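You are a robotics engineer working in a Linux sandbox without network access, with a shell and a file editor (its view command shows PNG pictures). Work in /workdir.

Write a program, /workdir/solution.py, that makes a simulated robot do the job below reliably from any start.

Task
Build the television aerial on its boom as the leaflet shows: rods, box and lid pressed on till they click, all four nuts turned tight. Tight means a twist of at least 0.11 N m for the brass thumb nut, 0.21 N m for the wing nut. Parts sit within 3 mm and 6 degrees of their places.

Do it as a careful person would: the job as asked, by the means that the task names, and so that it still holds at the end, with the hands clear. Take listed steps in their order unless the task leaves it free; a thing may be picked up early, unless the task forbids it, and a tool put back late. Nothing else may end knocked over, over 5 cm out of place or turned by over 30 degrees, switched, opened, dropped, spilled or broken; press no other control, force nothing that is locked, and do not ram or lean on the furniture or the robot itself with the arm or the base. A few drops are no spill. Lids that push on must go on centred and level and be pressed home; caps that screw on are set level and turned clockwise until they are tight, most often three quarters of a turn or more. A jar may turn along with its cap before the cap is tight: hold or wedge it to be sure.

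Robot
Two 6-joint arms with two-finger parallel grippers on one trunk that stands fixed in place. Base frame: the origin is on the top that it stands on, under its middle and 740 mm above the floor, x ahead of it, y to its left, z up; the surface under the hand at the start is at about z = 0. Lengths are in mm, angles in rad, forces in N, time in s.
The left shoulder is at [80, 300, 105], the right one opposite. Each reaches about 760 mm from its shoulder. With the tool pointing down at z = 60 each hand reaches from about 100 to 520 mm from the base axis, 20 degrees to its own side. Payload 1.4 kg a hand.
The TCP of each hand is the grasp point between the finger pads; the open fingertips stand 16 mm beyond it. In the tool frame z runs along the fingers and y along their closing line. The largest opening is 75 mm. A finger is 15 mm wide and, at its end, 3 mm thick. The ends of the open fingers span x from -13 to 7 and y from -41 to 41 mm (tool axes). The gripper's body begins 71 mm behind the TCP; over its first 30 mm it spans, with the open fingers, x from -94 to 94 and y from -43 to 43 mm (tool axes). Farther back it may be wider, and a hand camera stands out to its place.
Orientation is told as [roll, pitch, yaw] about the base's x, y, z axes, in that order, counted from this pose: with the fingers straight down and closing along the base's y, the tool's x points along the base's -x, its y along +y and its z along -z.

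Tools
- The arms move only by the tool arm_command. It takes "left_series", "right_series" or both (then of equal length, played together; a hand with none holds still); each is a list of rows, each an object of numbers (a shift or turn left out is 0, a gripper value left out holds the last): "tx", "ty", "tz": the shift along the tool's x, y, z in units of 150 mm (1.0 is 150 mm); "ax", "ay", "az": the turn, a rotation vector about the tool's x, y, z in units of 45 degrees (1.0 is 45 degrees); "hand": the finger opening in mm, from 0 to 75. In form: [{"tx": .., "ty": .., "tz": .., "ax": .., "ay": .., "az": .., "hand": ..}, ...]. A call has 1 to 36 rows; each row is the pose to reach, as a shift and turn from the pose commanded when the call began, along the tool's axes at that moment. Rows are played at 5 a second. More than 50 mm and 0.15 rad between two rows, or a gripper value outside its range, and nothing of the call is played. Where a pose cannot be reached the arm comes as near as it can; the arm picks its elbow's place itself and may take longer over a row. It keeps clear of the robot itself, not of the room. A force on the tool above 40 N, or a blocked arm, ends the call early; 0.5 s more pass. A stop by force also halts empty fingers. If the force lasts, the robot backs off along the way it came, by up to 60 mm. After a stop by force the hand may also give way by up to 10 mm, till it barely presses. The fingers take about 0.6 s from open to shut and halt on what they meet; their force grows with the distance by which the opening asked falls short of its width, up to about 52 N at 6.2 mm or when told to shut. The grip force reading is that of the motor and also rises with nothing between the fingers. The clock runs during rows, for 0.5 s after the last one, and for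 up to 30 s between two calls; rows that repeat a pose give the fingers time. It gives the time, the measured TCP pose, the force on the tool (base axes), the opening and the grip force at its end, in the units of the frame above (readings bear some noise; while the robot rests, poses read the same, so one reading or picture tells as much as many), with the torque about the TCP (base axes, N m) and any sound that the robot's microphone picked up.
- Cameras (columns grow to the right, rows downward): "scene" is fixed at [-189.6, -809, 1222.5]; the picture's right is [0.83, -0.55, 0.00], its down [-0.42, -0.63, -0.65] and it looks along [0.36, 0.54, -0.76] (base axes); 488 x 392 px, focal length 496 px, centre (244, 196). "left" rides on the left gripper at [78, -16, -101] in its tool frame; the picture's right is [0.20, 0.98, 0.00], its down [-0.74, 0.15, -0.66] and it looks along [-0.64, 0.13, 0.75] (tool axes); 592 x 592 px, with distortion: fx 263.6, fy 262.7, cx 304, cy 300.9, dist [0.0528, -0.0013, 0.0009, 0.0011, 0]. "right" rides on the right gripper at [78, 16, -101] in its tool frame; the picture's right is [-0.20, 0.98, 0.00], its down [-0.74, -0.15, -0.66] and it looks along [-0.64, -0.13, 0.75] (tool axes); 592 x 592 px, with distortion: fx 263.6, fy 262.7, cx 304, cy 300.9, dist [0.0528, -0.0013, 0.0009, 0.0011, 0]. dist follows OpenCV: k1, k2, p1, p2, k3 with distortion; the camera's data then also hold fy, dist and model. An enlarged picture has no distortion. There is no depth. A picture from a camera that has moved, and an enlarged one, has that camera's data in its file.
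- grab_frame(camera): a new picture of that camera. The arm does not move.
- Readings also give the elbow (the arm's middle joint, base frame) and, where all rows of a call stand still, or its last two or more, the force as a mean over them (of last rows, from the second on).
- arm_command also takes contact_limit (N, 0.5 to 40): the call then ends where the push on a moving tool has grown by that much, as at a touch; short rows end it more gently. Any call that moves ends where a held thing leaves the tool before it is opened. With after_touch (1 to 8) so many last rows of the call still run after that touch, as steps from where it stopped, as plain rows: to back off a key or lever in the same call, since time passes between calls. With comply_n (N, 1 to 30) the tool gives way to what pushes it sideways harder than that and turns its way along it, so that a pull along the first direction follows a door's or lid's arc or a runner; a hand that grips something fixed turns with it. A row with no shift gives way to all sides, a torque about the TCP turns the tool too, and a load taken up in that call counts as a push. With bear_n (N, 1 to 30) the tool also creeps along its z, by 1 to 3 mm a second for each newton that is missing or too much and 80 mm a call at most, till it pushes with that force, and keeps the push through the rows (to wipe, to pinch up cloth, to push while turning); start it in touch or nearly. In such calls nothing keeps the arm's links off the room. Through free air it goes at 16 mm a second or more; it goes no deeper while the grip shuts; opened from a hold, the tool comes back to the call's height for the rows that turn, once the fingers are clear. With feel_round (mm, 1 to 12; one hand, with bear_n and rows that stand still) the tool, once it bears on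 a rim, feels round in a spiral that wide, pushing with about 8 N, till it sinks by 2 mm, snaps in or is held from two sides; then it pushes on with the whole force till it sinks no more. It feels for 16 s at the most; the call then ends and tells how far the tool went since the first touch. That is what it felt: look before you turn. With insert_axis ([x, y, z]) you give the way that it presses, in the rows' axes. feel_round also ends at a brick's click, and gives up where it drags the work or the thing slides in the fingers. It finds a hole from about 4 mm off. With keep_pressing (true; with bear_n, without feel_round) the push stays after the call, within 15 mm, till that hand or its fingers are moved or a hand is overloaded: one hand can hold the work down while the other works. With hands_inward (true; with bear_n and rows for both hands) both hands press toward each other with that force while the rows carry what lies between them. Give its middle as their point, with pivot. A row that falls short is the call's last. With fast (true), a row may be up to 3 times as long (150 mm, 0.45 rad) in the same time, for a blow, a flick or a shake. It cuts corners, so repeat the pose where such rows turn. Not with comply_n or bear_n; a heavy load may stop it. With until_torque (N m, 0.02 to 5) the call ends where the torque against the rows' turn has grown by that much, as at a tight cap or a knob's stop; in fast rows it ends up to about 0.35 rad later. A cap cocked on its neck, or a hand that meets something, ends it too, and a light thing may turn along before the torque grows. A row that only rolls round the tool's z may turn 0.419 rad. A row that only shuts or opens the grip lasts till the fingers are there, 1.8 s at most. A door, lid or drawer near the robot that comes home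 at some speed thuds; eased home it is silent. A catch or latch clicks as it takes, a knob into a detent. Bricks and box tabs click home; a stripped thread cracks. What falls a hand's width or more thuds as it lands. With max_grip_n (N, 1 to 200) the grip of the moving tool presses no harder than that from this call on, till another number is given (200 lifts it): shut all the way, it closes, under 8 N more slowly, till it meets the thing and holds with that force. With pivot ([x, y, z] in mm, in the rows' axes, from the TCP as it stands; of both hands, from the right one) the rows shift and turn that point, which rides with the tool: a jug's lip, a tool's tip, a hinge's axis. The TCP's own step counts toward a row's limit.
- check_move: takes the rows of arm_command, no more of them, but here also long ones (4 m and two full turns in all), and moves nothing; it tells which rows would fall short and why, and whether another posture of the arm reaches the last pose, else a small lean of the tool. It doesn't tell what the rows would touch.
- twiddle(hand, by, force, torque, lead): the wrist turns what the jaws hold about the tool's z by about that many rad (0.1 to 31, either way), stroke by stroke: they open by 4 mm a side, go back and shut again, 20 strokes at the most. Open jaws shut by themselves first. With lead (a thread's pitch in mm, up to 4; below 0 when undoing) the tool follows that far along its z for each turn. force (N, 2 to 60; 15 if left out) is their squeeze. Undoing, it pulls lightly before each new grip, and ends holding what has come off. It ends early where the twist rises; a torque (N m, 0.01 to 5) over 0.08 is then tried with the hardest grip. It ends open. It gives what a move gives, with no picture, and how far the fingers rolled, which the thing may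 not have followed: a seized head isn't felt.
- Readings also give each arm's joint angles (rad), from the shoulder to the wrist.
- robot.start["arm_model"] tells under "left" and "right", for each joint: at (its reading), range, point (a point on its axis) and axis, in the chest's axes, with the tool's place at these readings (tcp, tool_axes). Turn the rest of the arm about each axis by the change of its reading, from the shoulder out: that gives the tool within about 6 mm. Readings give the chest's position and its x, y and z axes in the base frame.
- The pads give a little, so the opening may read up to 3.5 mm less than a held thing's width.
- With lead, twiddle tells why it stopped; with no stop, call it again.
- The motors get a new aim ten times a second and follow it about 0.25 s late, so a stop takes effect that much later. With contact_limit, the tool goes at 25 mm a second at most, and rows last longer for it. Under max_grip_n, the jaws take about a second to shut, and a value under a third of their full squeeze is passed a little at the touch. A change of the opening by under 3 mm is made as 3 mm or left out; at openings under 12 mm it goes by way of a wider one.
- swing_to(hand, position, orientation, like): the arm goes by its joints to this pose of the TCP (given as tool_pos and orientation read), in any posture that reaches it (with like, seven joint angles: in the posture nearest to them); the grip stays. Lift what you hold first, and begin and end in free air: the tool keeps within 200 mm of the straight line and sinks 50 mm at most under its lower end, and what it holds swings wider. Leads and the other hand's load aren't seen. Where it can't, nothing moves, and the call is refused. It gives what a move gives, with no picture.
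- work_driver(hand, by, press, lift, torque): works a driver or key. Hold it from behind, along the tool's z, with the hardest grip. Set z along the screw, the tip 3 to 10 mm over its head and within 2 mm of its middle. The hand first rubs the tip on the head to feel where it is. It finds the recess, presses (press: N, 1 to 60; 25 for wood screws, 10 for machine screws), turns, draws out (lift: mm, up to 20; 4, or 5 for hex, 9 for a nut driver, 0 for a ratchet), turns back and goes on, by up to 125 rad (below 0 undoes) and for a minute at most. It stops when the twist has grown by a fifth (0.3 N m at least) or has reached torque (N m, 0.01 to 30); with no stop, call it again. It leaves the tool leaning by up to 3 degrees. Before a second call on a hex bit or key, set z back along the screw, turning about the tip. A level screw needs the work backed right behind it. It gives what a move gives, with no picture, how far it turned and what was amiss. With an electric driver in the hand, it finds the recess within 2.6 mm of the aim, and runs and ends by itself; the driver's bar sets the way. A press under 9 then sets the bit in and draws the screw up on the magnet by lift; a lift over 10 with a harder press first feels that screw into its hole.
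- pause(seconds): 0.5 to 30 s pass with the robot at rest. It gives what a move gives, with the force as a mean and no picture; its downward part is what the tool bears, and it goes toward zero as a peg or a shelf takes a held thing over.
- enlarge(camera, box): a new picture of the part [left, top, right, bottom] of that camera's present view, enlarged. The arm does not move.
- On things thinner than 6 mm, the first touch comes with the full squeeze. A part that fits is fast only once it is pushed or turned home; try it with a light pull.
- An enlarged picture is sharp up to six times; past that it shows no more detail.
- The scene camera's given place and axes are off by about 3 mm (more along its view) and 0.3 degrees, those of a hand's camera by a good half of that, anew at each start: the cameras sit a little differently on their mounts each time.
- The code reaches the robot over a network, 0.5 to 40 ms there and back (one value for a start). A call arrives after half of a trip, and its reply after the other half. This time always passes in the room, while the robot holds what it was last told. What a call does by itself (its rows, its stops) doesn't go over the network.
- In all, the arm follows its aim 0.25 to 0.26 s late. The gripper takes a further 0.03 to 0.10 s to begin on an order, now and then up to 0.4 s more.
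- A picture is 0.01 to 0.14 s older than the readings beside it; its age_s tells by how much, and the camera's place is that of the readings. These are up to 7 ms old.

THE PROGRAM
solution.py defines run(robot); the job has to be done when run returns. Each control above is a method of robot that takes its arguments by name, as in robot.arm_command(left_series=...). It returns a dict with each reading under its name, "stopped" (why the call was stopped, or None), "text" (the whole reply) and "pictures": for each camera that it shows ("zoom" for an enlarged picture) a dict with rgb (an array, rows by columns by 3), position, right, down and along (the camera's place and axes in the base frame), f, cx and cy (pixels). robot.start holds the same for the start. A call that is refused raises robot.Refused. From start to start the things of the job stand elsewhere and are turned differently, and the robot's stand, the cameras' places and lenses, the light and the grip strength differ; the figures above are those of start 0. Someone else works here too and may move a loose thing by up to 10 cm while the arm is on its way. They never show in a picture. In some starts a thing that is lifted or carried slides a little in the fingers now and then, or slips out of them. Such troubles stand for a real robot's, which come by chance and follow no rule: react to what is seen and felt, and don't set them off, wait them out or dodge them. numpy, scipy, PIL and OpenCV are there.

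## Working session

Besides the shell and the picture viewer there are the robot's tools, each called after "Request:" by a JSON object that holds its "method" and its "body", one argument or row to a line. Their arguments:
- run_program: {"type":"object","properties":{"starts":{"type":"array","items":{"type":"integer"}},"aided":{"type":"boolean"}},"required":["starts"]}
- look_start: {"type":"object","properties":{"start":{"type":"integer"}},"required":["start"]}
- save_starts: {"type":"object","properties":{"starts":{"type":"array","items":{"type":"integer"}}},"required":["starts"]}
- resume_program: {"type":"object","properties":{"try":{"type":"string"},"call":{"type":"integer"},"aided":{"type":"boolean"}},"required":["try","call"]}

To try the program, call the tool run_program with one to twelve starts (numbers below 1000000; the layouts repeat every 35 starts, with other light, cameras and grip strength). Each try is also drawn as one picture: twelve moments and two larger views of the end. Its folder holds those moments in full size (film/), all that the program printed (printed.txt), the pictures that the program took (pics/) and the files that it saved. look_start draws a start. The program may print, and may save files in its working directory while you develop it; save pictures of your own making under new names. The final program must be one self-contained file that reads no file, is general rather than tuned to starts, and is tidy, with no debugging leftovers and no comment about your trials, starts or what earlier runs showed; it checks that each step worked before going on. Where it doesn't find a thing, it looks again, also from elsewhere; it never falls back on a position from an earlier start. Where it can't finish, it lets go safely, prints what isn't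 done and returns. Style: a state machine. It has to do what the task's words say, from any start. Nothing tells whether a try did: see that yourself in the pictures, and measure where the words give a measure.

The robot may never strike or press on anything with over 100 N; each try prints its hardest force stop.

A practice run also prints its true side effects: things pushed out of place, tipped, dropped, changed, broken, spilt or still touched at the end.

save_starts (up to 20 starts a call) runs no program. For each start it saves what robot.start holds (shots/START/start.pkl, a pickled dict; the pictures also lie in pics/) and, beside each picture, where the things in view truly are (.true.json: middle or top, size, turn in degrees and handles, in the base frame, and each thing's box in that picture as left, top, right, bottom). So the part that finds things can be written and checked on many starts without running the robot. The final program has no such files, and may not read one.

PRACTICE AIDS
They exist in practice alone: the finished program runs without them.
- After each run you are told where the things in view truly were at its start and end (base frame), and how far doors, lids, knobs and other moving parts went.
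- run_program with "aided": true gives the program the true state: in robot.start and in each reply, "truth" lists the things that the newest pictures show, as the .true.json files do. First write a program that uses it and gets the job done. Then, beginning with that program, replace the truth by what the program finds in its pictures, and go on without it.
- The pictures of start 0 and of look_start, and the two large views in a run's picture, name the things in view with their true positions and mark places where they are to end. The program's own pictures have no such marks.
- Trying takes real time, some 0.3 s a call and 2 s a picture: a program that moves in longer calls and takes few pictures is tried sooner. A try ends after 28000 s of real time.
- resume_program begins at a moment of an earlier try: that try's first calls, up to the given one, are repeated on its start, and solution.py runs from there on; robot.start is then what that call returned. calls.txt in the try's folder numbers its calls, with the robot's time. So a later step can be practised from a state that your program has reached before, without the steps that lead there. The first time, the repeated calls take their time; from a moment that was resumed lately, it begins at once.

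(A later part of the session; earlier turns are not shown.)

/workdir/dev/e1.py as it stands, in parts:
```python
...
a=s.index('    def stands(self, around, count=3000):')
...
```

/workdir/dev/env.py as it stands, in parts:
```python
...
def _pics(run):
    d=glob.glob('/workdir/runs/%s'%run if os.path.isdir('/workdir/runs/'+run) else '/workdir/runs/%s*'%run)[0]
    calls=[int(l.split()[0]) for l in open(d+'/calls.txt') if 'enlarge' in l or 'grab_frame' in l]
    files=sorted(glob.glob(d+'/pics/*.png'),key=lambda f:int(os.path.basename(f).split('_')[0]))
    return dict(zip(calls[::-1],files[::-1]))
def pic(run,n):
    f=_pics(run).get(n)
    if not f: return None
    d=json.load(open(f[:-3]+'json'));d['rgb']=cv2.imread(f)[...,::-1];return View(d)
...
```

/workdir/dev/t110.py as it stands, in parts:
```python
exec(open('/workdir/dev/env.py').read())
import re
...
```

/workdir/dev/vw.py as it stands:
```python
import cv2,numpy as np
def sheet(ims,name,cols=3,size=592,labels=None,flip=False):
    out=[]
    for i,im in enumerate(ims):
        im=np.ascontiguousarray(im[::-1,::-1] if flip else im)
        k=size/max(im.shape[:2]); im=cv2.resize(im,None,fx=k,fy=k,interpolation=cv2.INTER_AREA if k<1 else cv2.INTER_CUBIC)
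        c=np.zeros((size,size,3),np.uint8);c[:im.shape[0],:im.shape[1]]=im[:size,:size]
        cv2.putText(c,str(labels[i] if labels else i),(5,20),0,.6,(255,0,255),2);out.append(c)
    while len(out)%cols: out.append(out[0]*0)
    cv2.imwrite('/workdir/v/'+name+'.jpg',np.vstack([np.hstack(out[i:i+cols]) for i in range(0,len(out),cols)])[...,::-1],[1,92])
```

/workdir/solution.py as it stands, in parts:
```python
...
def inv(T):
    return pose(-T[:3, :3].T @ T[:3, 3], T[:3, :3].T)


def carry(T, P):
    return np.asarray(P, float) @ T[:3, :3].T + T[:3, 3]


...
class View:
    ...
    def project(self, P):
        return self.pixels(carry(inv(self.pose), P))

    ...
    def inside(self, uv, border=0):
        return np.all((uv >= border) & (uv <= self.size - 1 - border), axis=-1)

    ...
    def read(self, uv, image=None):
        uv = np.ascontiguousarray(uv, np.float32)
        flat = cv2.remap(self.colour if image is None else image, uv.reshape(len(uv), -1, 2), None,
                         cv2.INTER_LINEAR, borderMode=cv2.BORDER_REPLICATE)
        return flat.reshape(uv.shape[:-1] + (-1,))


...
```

View /workdir/v/thumbs064.jpg

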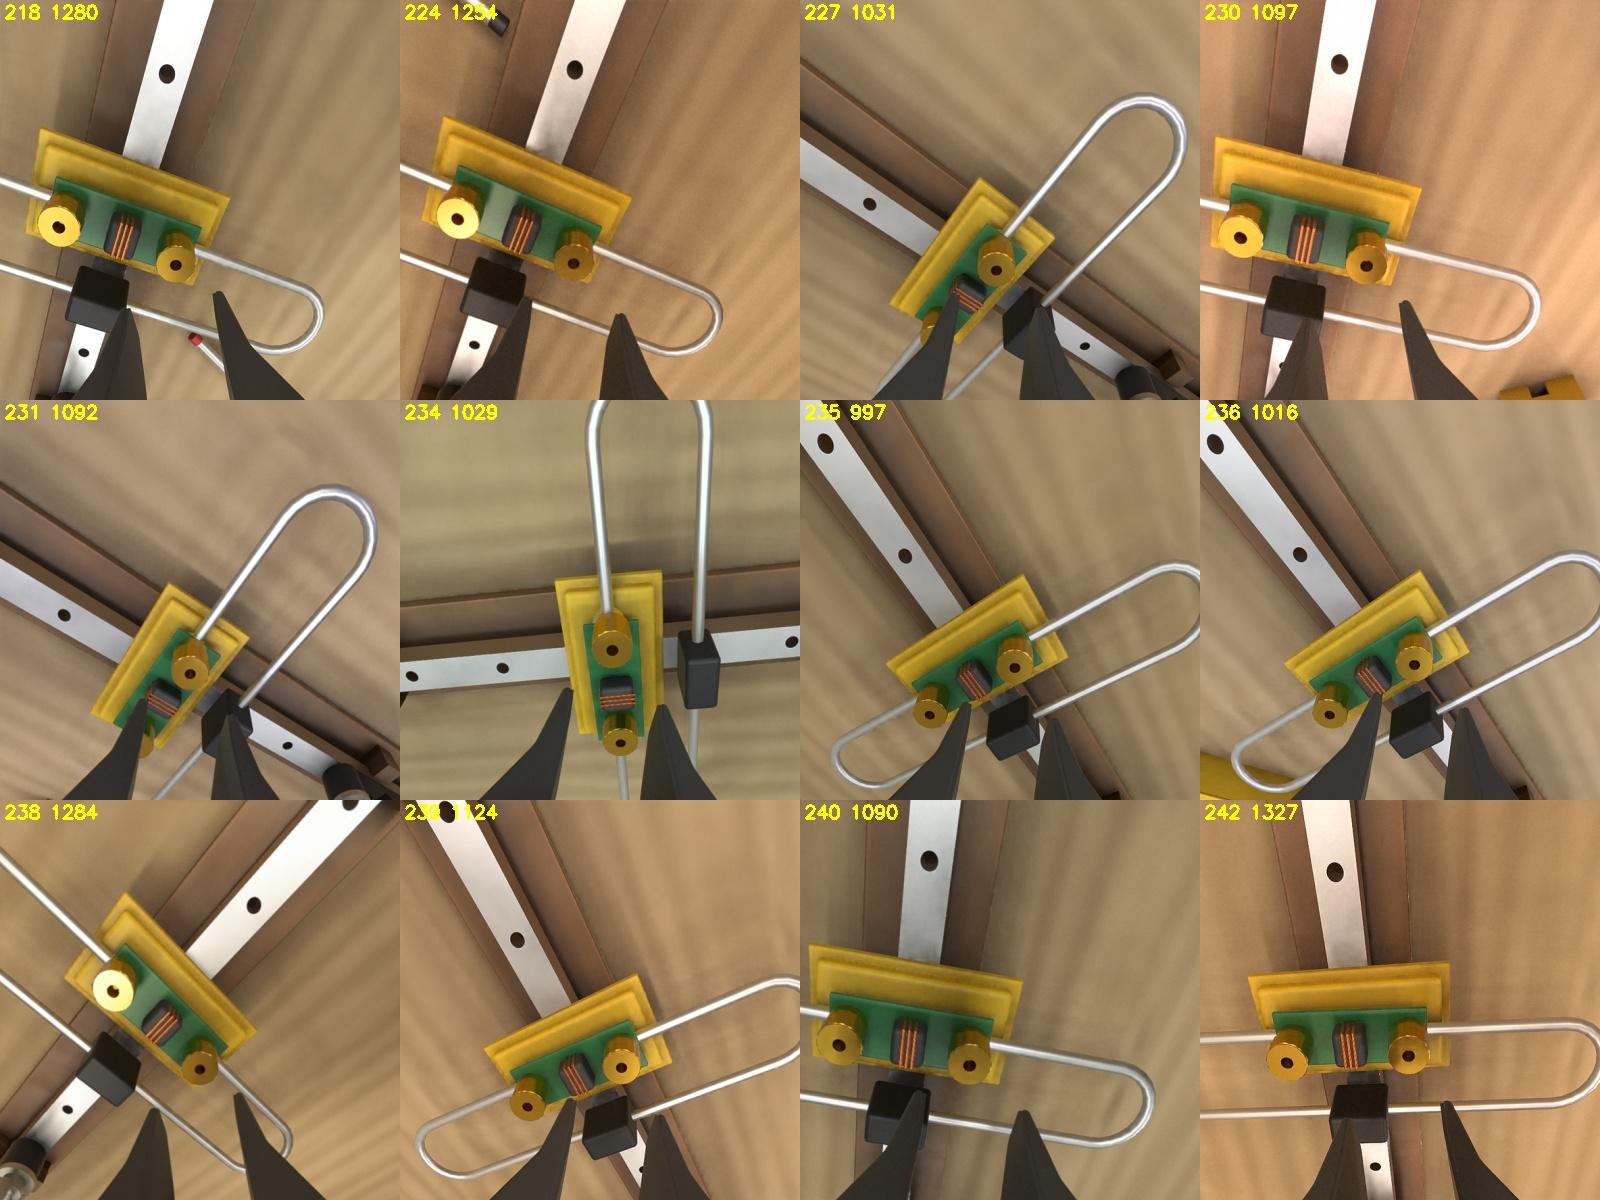

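View /workdir/v/wings064.jpg

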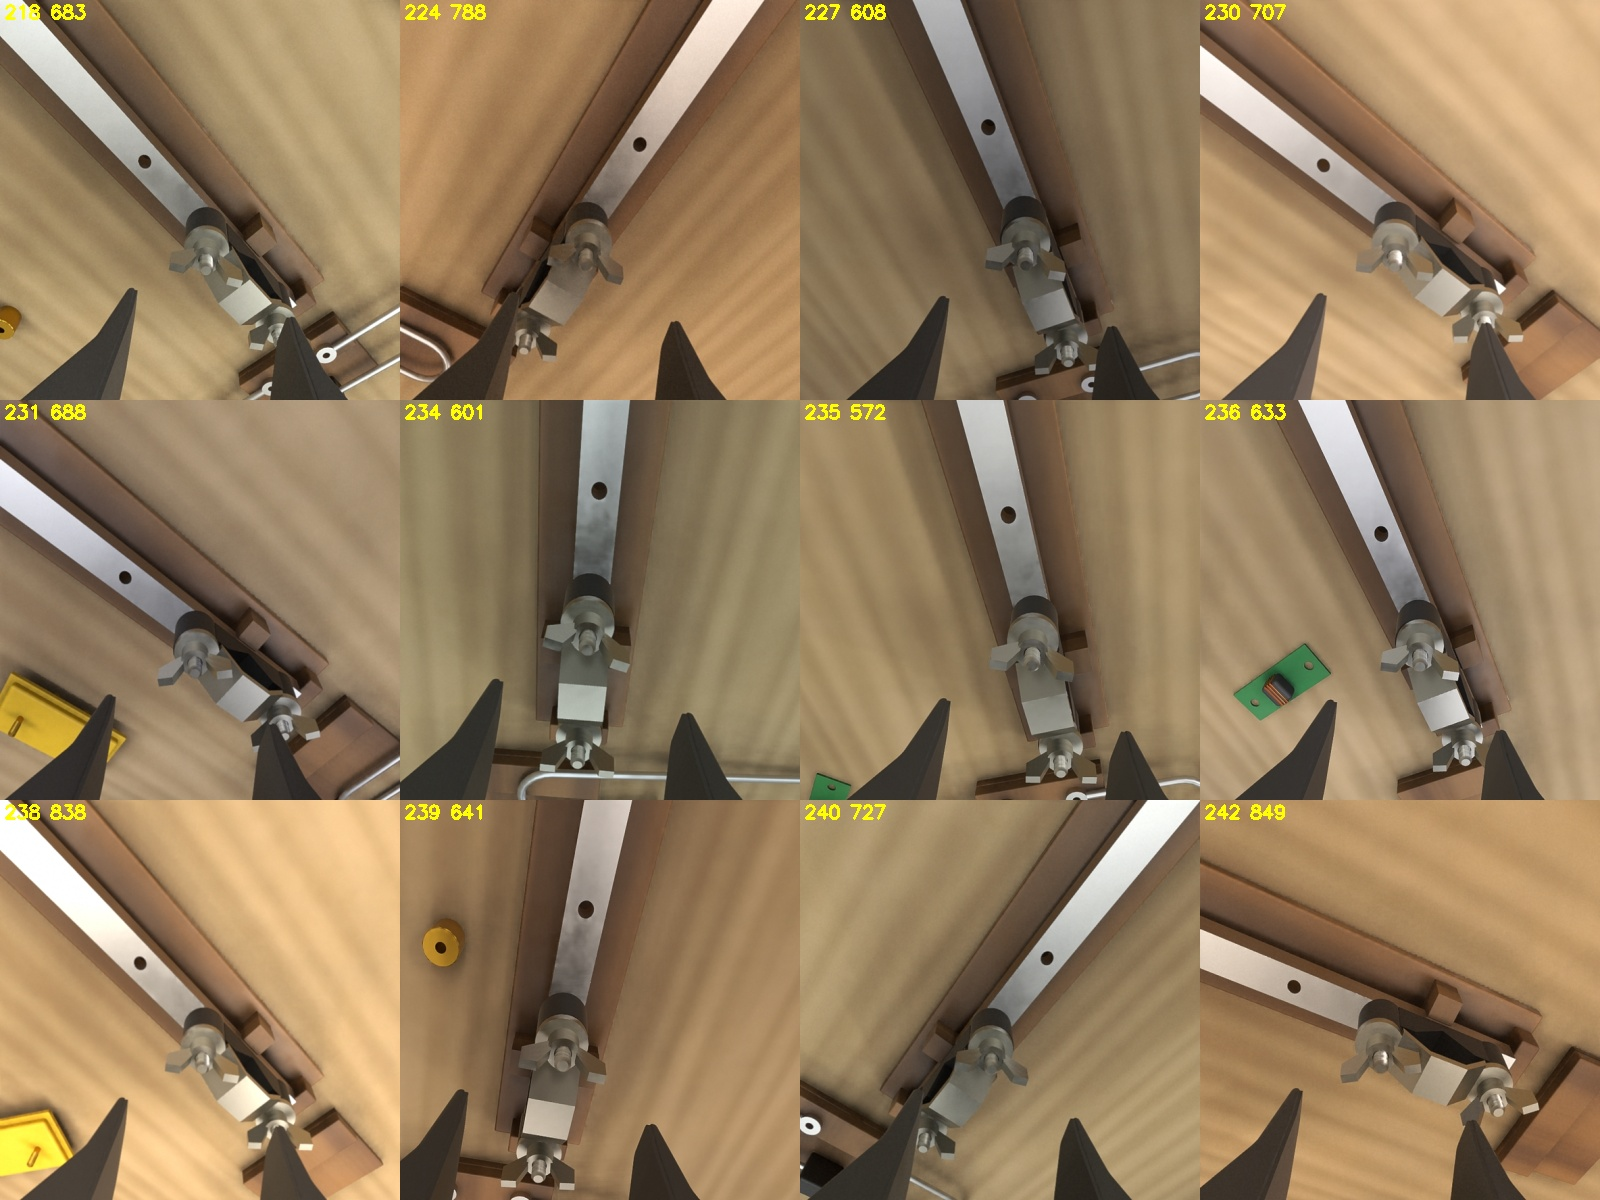

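View /workdir/v/rods064.jpg

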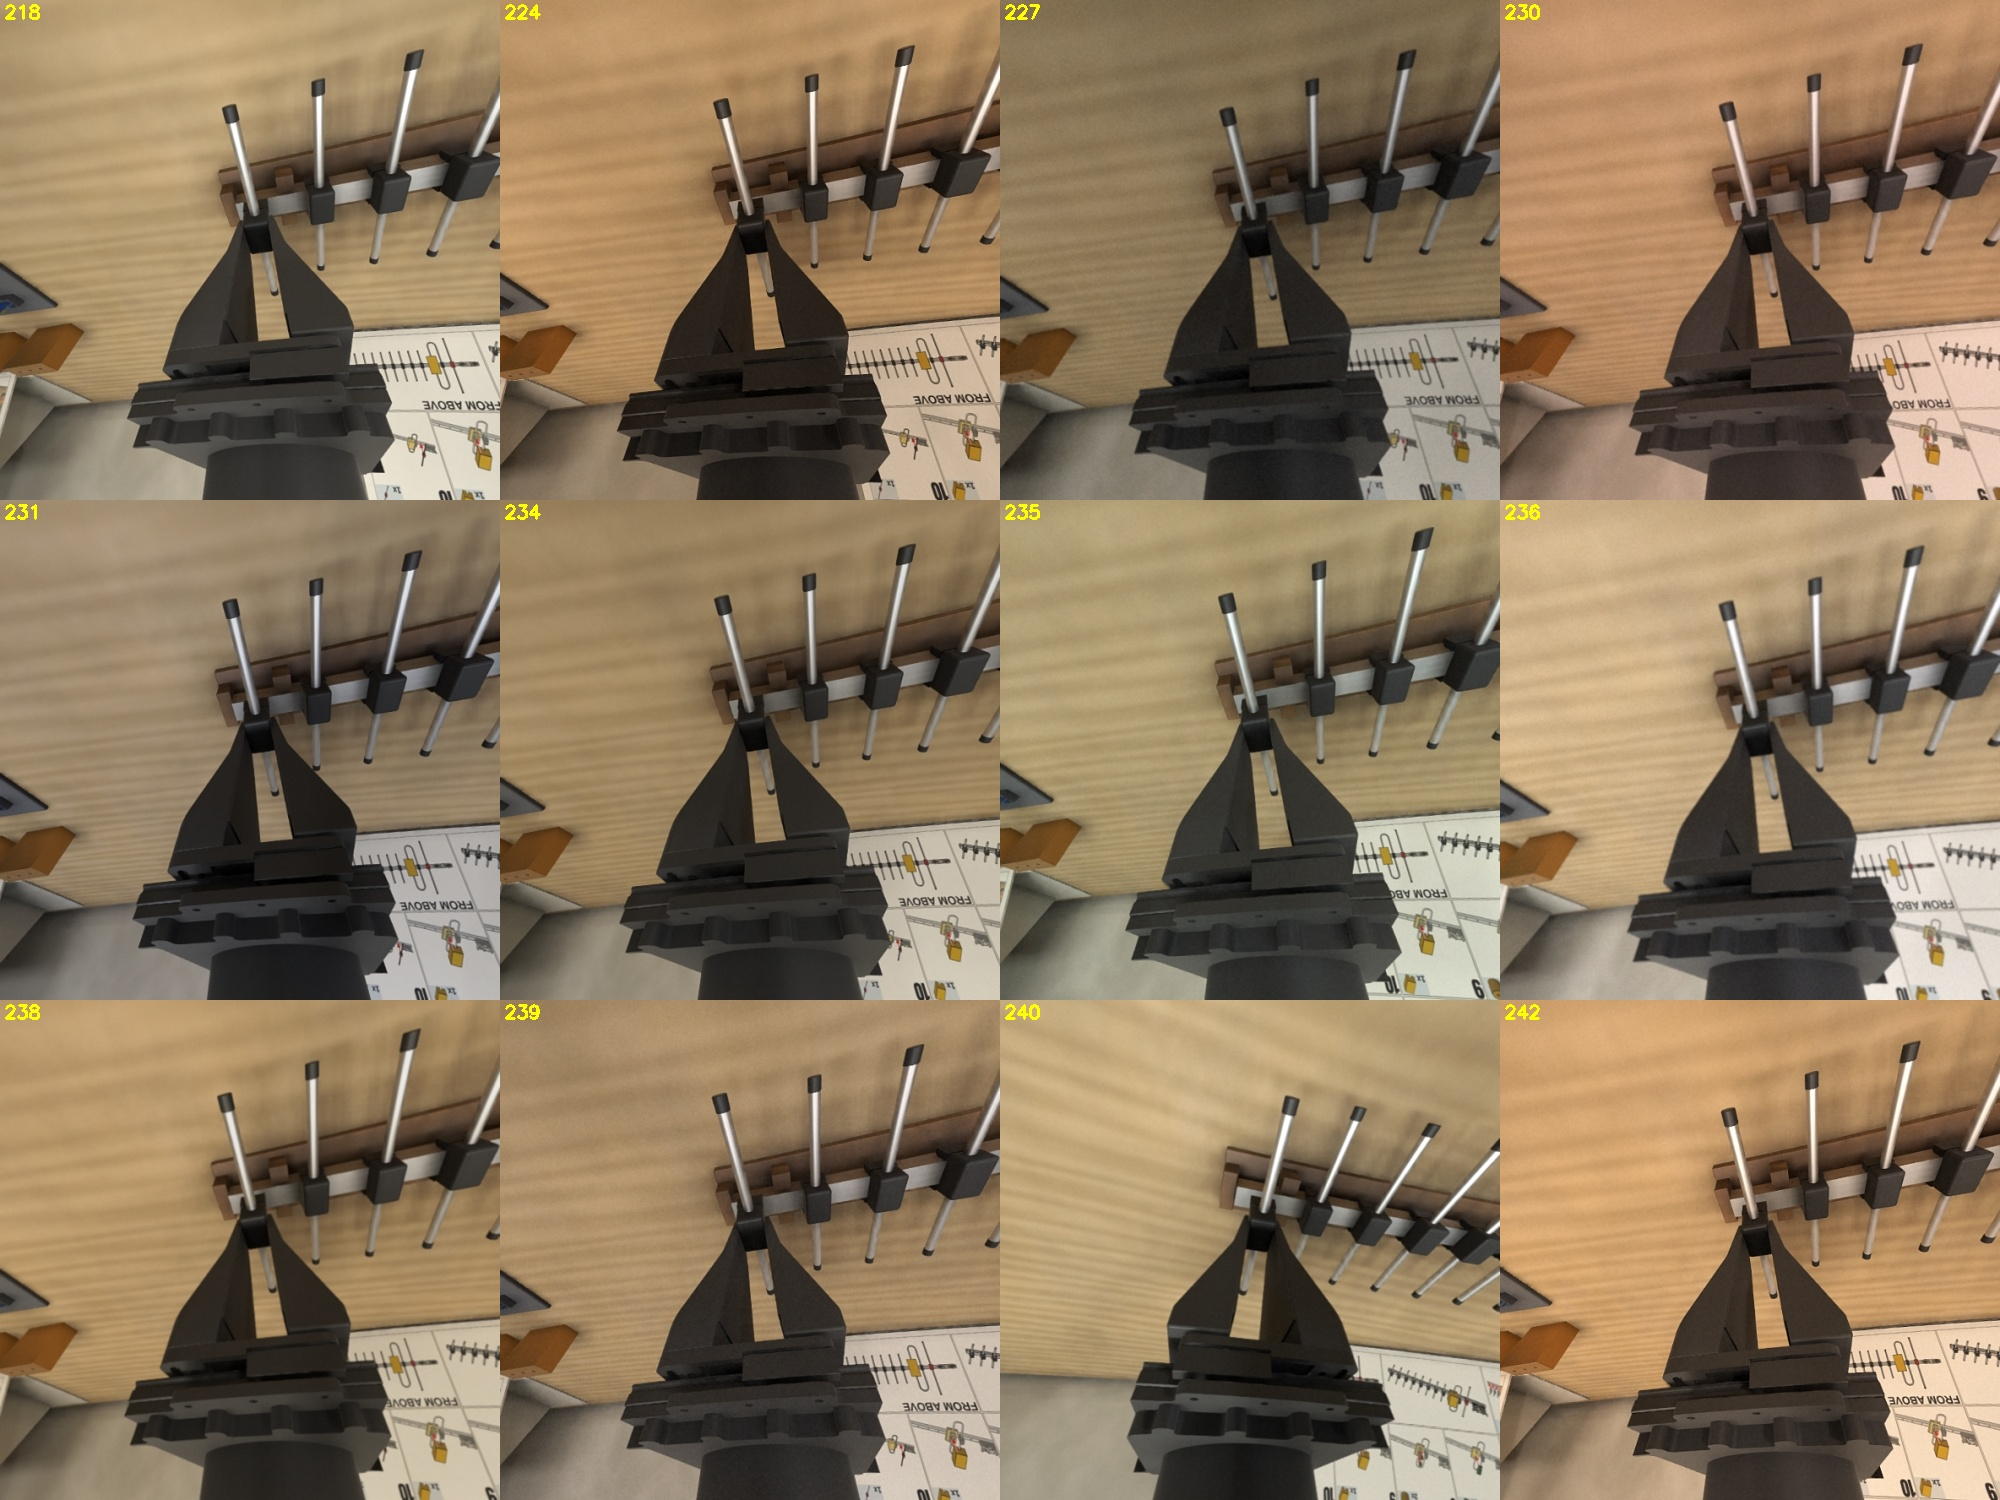

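```bash
cd /workdir; export OMP_NUM_THREADS=1 OPENBLAS_NUM_THREADS=1; cat > dev/t111.py <<'E'
exec(open('/workdir/dev/env.py').read())
rows=[]
for s,yb in ((231,-80),(236,-30),(239,120),(242,-180)):
    run='064_start%d'%s;L=[l.split() for l in open('runs/'+run+'/calls.txt')]
    frames=[int(l[0]) for l in L if l[-1]=='grab_frame' and int(l[0])>len(L)-520]
    row=[]
    for ys in (-3,40,-46-43,-132-43):
        P=np.array([(330,yb+ys+d,34) for d in (-70,0,70)],float)
        def merit(n):
            v=pic(run,n);uv=v.project(P);C=carry(inv(v.pose),P)
            return v.inside(uv,40).all() and C[:,2].min()>60 and uv[1,1]<330
        good=[n for n in frames if merit(n)];n=good[-1] if good else frames[-1]
        im=cv2.resize(cv2.imread(_pics(run)[n]),(450,450),interpolation=cv2.INTER_AREA);cv2.putText(im,'%d %d/%d'%(s,n,len(L)),(4,18),0,.6,(0,255,255),2);row.append(im)
    rows.append(np.hstack(row))
cv2.imwrite('v/a.jpg',np.vstack(rows))
E
python dev/t111.py; cat runs/064_start218/printed.txt; grep -v "arm_command$\|enlarge$\|swing_to$\|grab_frame$" runs/064_start218/calls.txt | head; grep -n -i "open(\|pickle\|truth\|TODO\|debug\|start [0-9]\|import " solution.py; wc -l solution.py; head -32 solution.py
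```

```text
screw: the fingers did not shut on the thumb nut
pick: the fingers met something at the rod
pick: the fingers met something at the rod
The aerial is built.
7:import collections
8:import contextlib
9:import copy
10:import functools
11:import itertools
12:import math
13:from dataclasses import dataclass
15:import cv2
16:import numpy as np
17:from scipy.spatial import ConvexHull
18:from scipy.spatial.transform import Rotation
3074 solution.py
"""Builds the television aerial on its boom, in the order of the leaflet.

The arms are calibrated on the boom, and the parts are found by fitting their edges to the hand cameras' pictures.
Each part is then taken up, turned upright where it needs to be, guided onto its seat by sight and touch, and
pressed till it clicks or turned till it is tight.  The state machine is the class Job, at the end.
"""
import collections
import contextlib
import copy
import functools
import itertools
import math
from dataclasses import dataclass

import cv2
import numpy as np
from scipy.spatial import ConvexHull
from scipy.spatial.transform import Rotation

# ---------------------------------------------------------------------------
# Rigid motions (4 x 4 matrices, mm and rad)
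# ---------------------------------------------------------------------------

X, Y, Z = np.eye(3)
DEG = math.pi / 180
DOWN = np.diag([-1.0, 1.0, -1.0])          # tool axes at orientation [0, 0, 0]


def norm(v):
    return math.sqrt(float(np.dot(v, v)))
```

View /workdir/v/a.jpg

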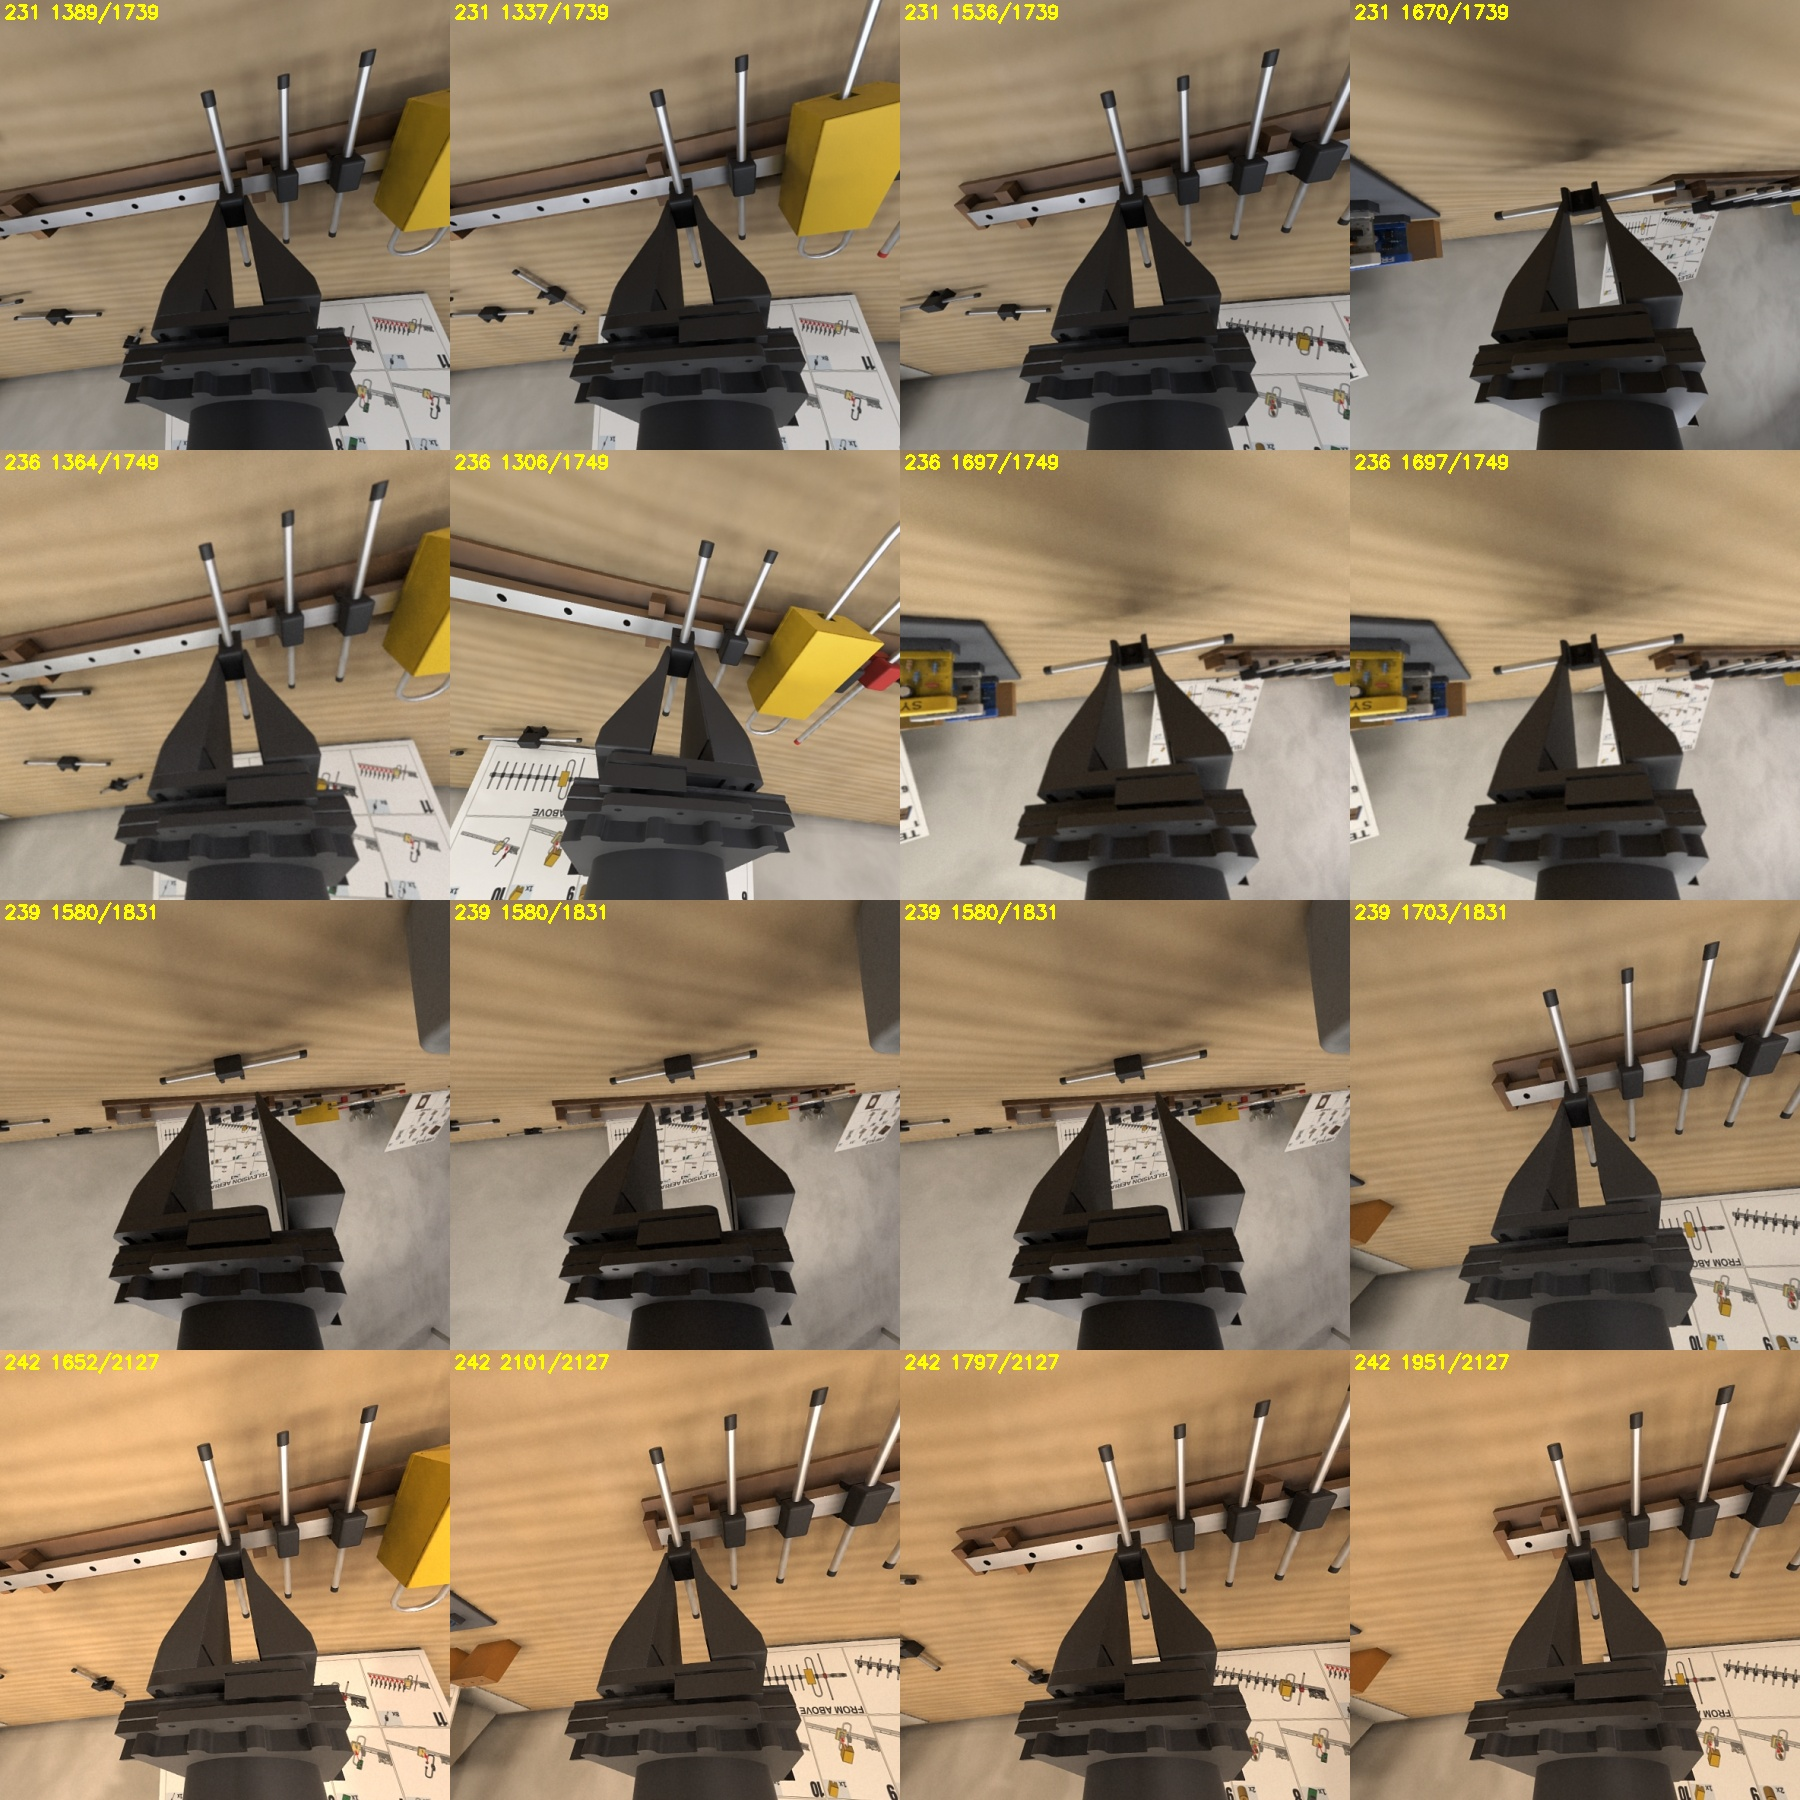

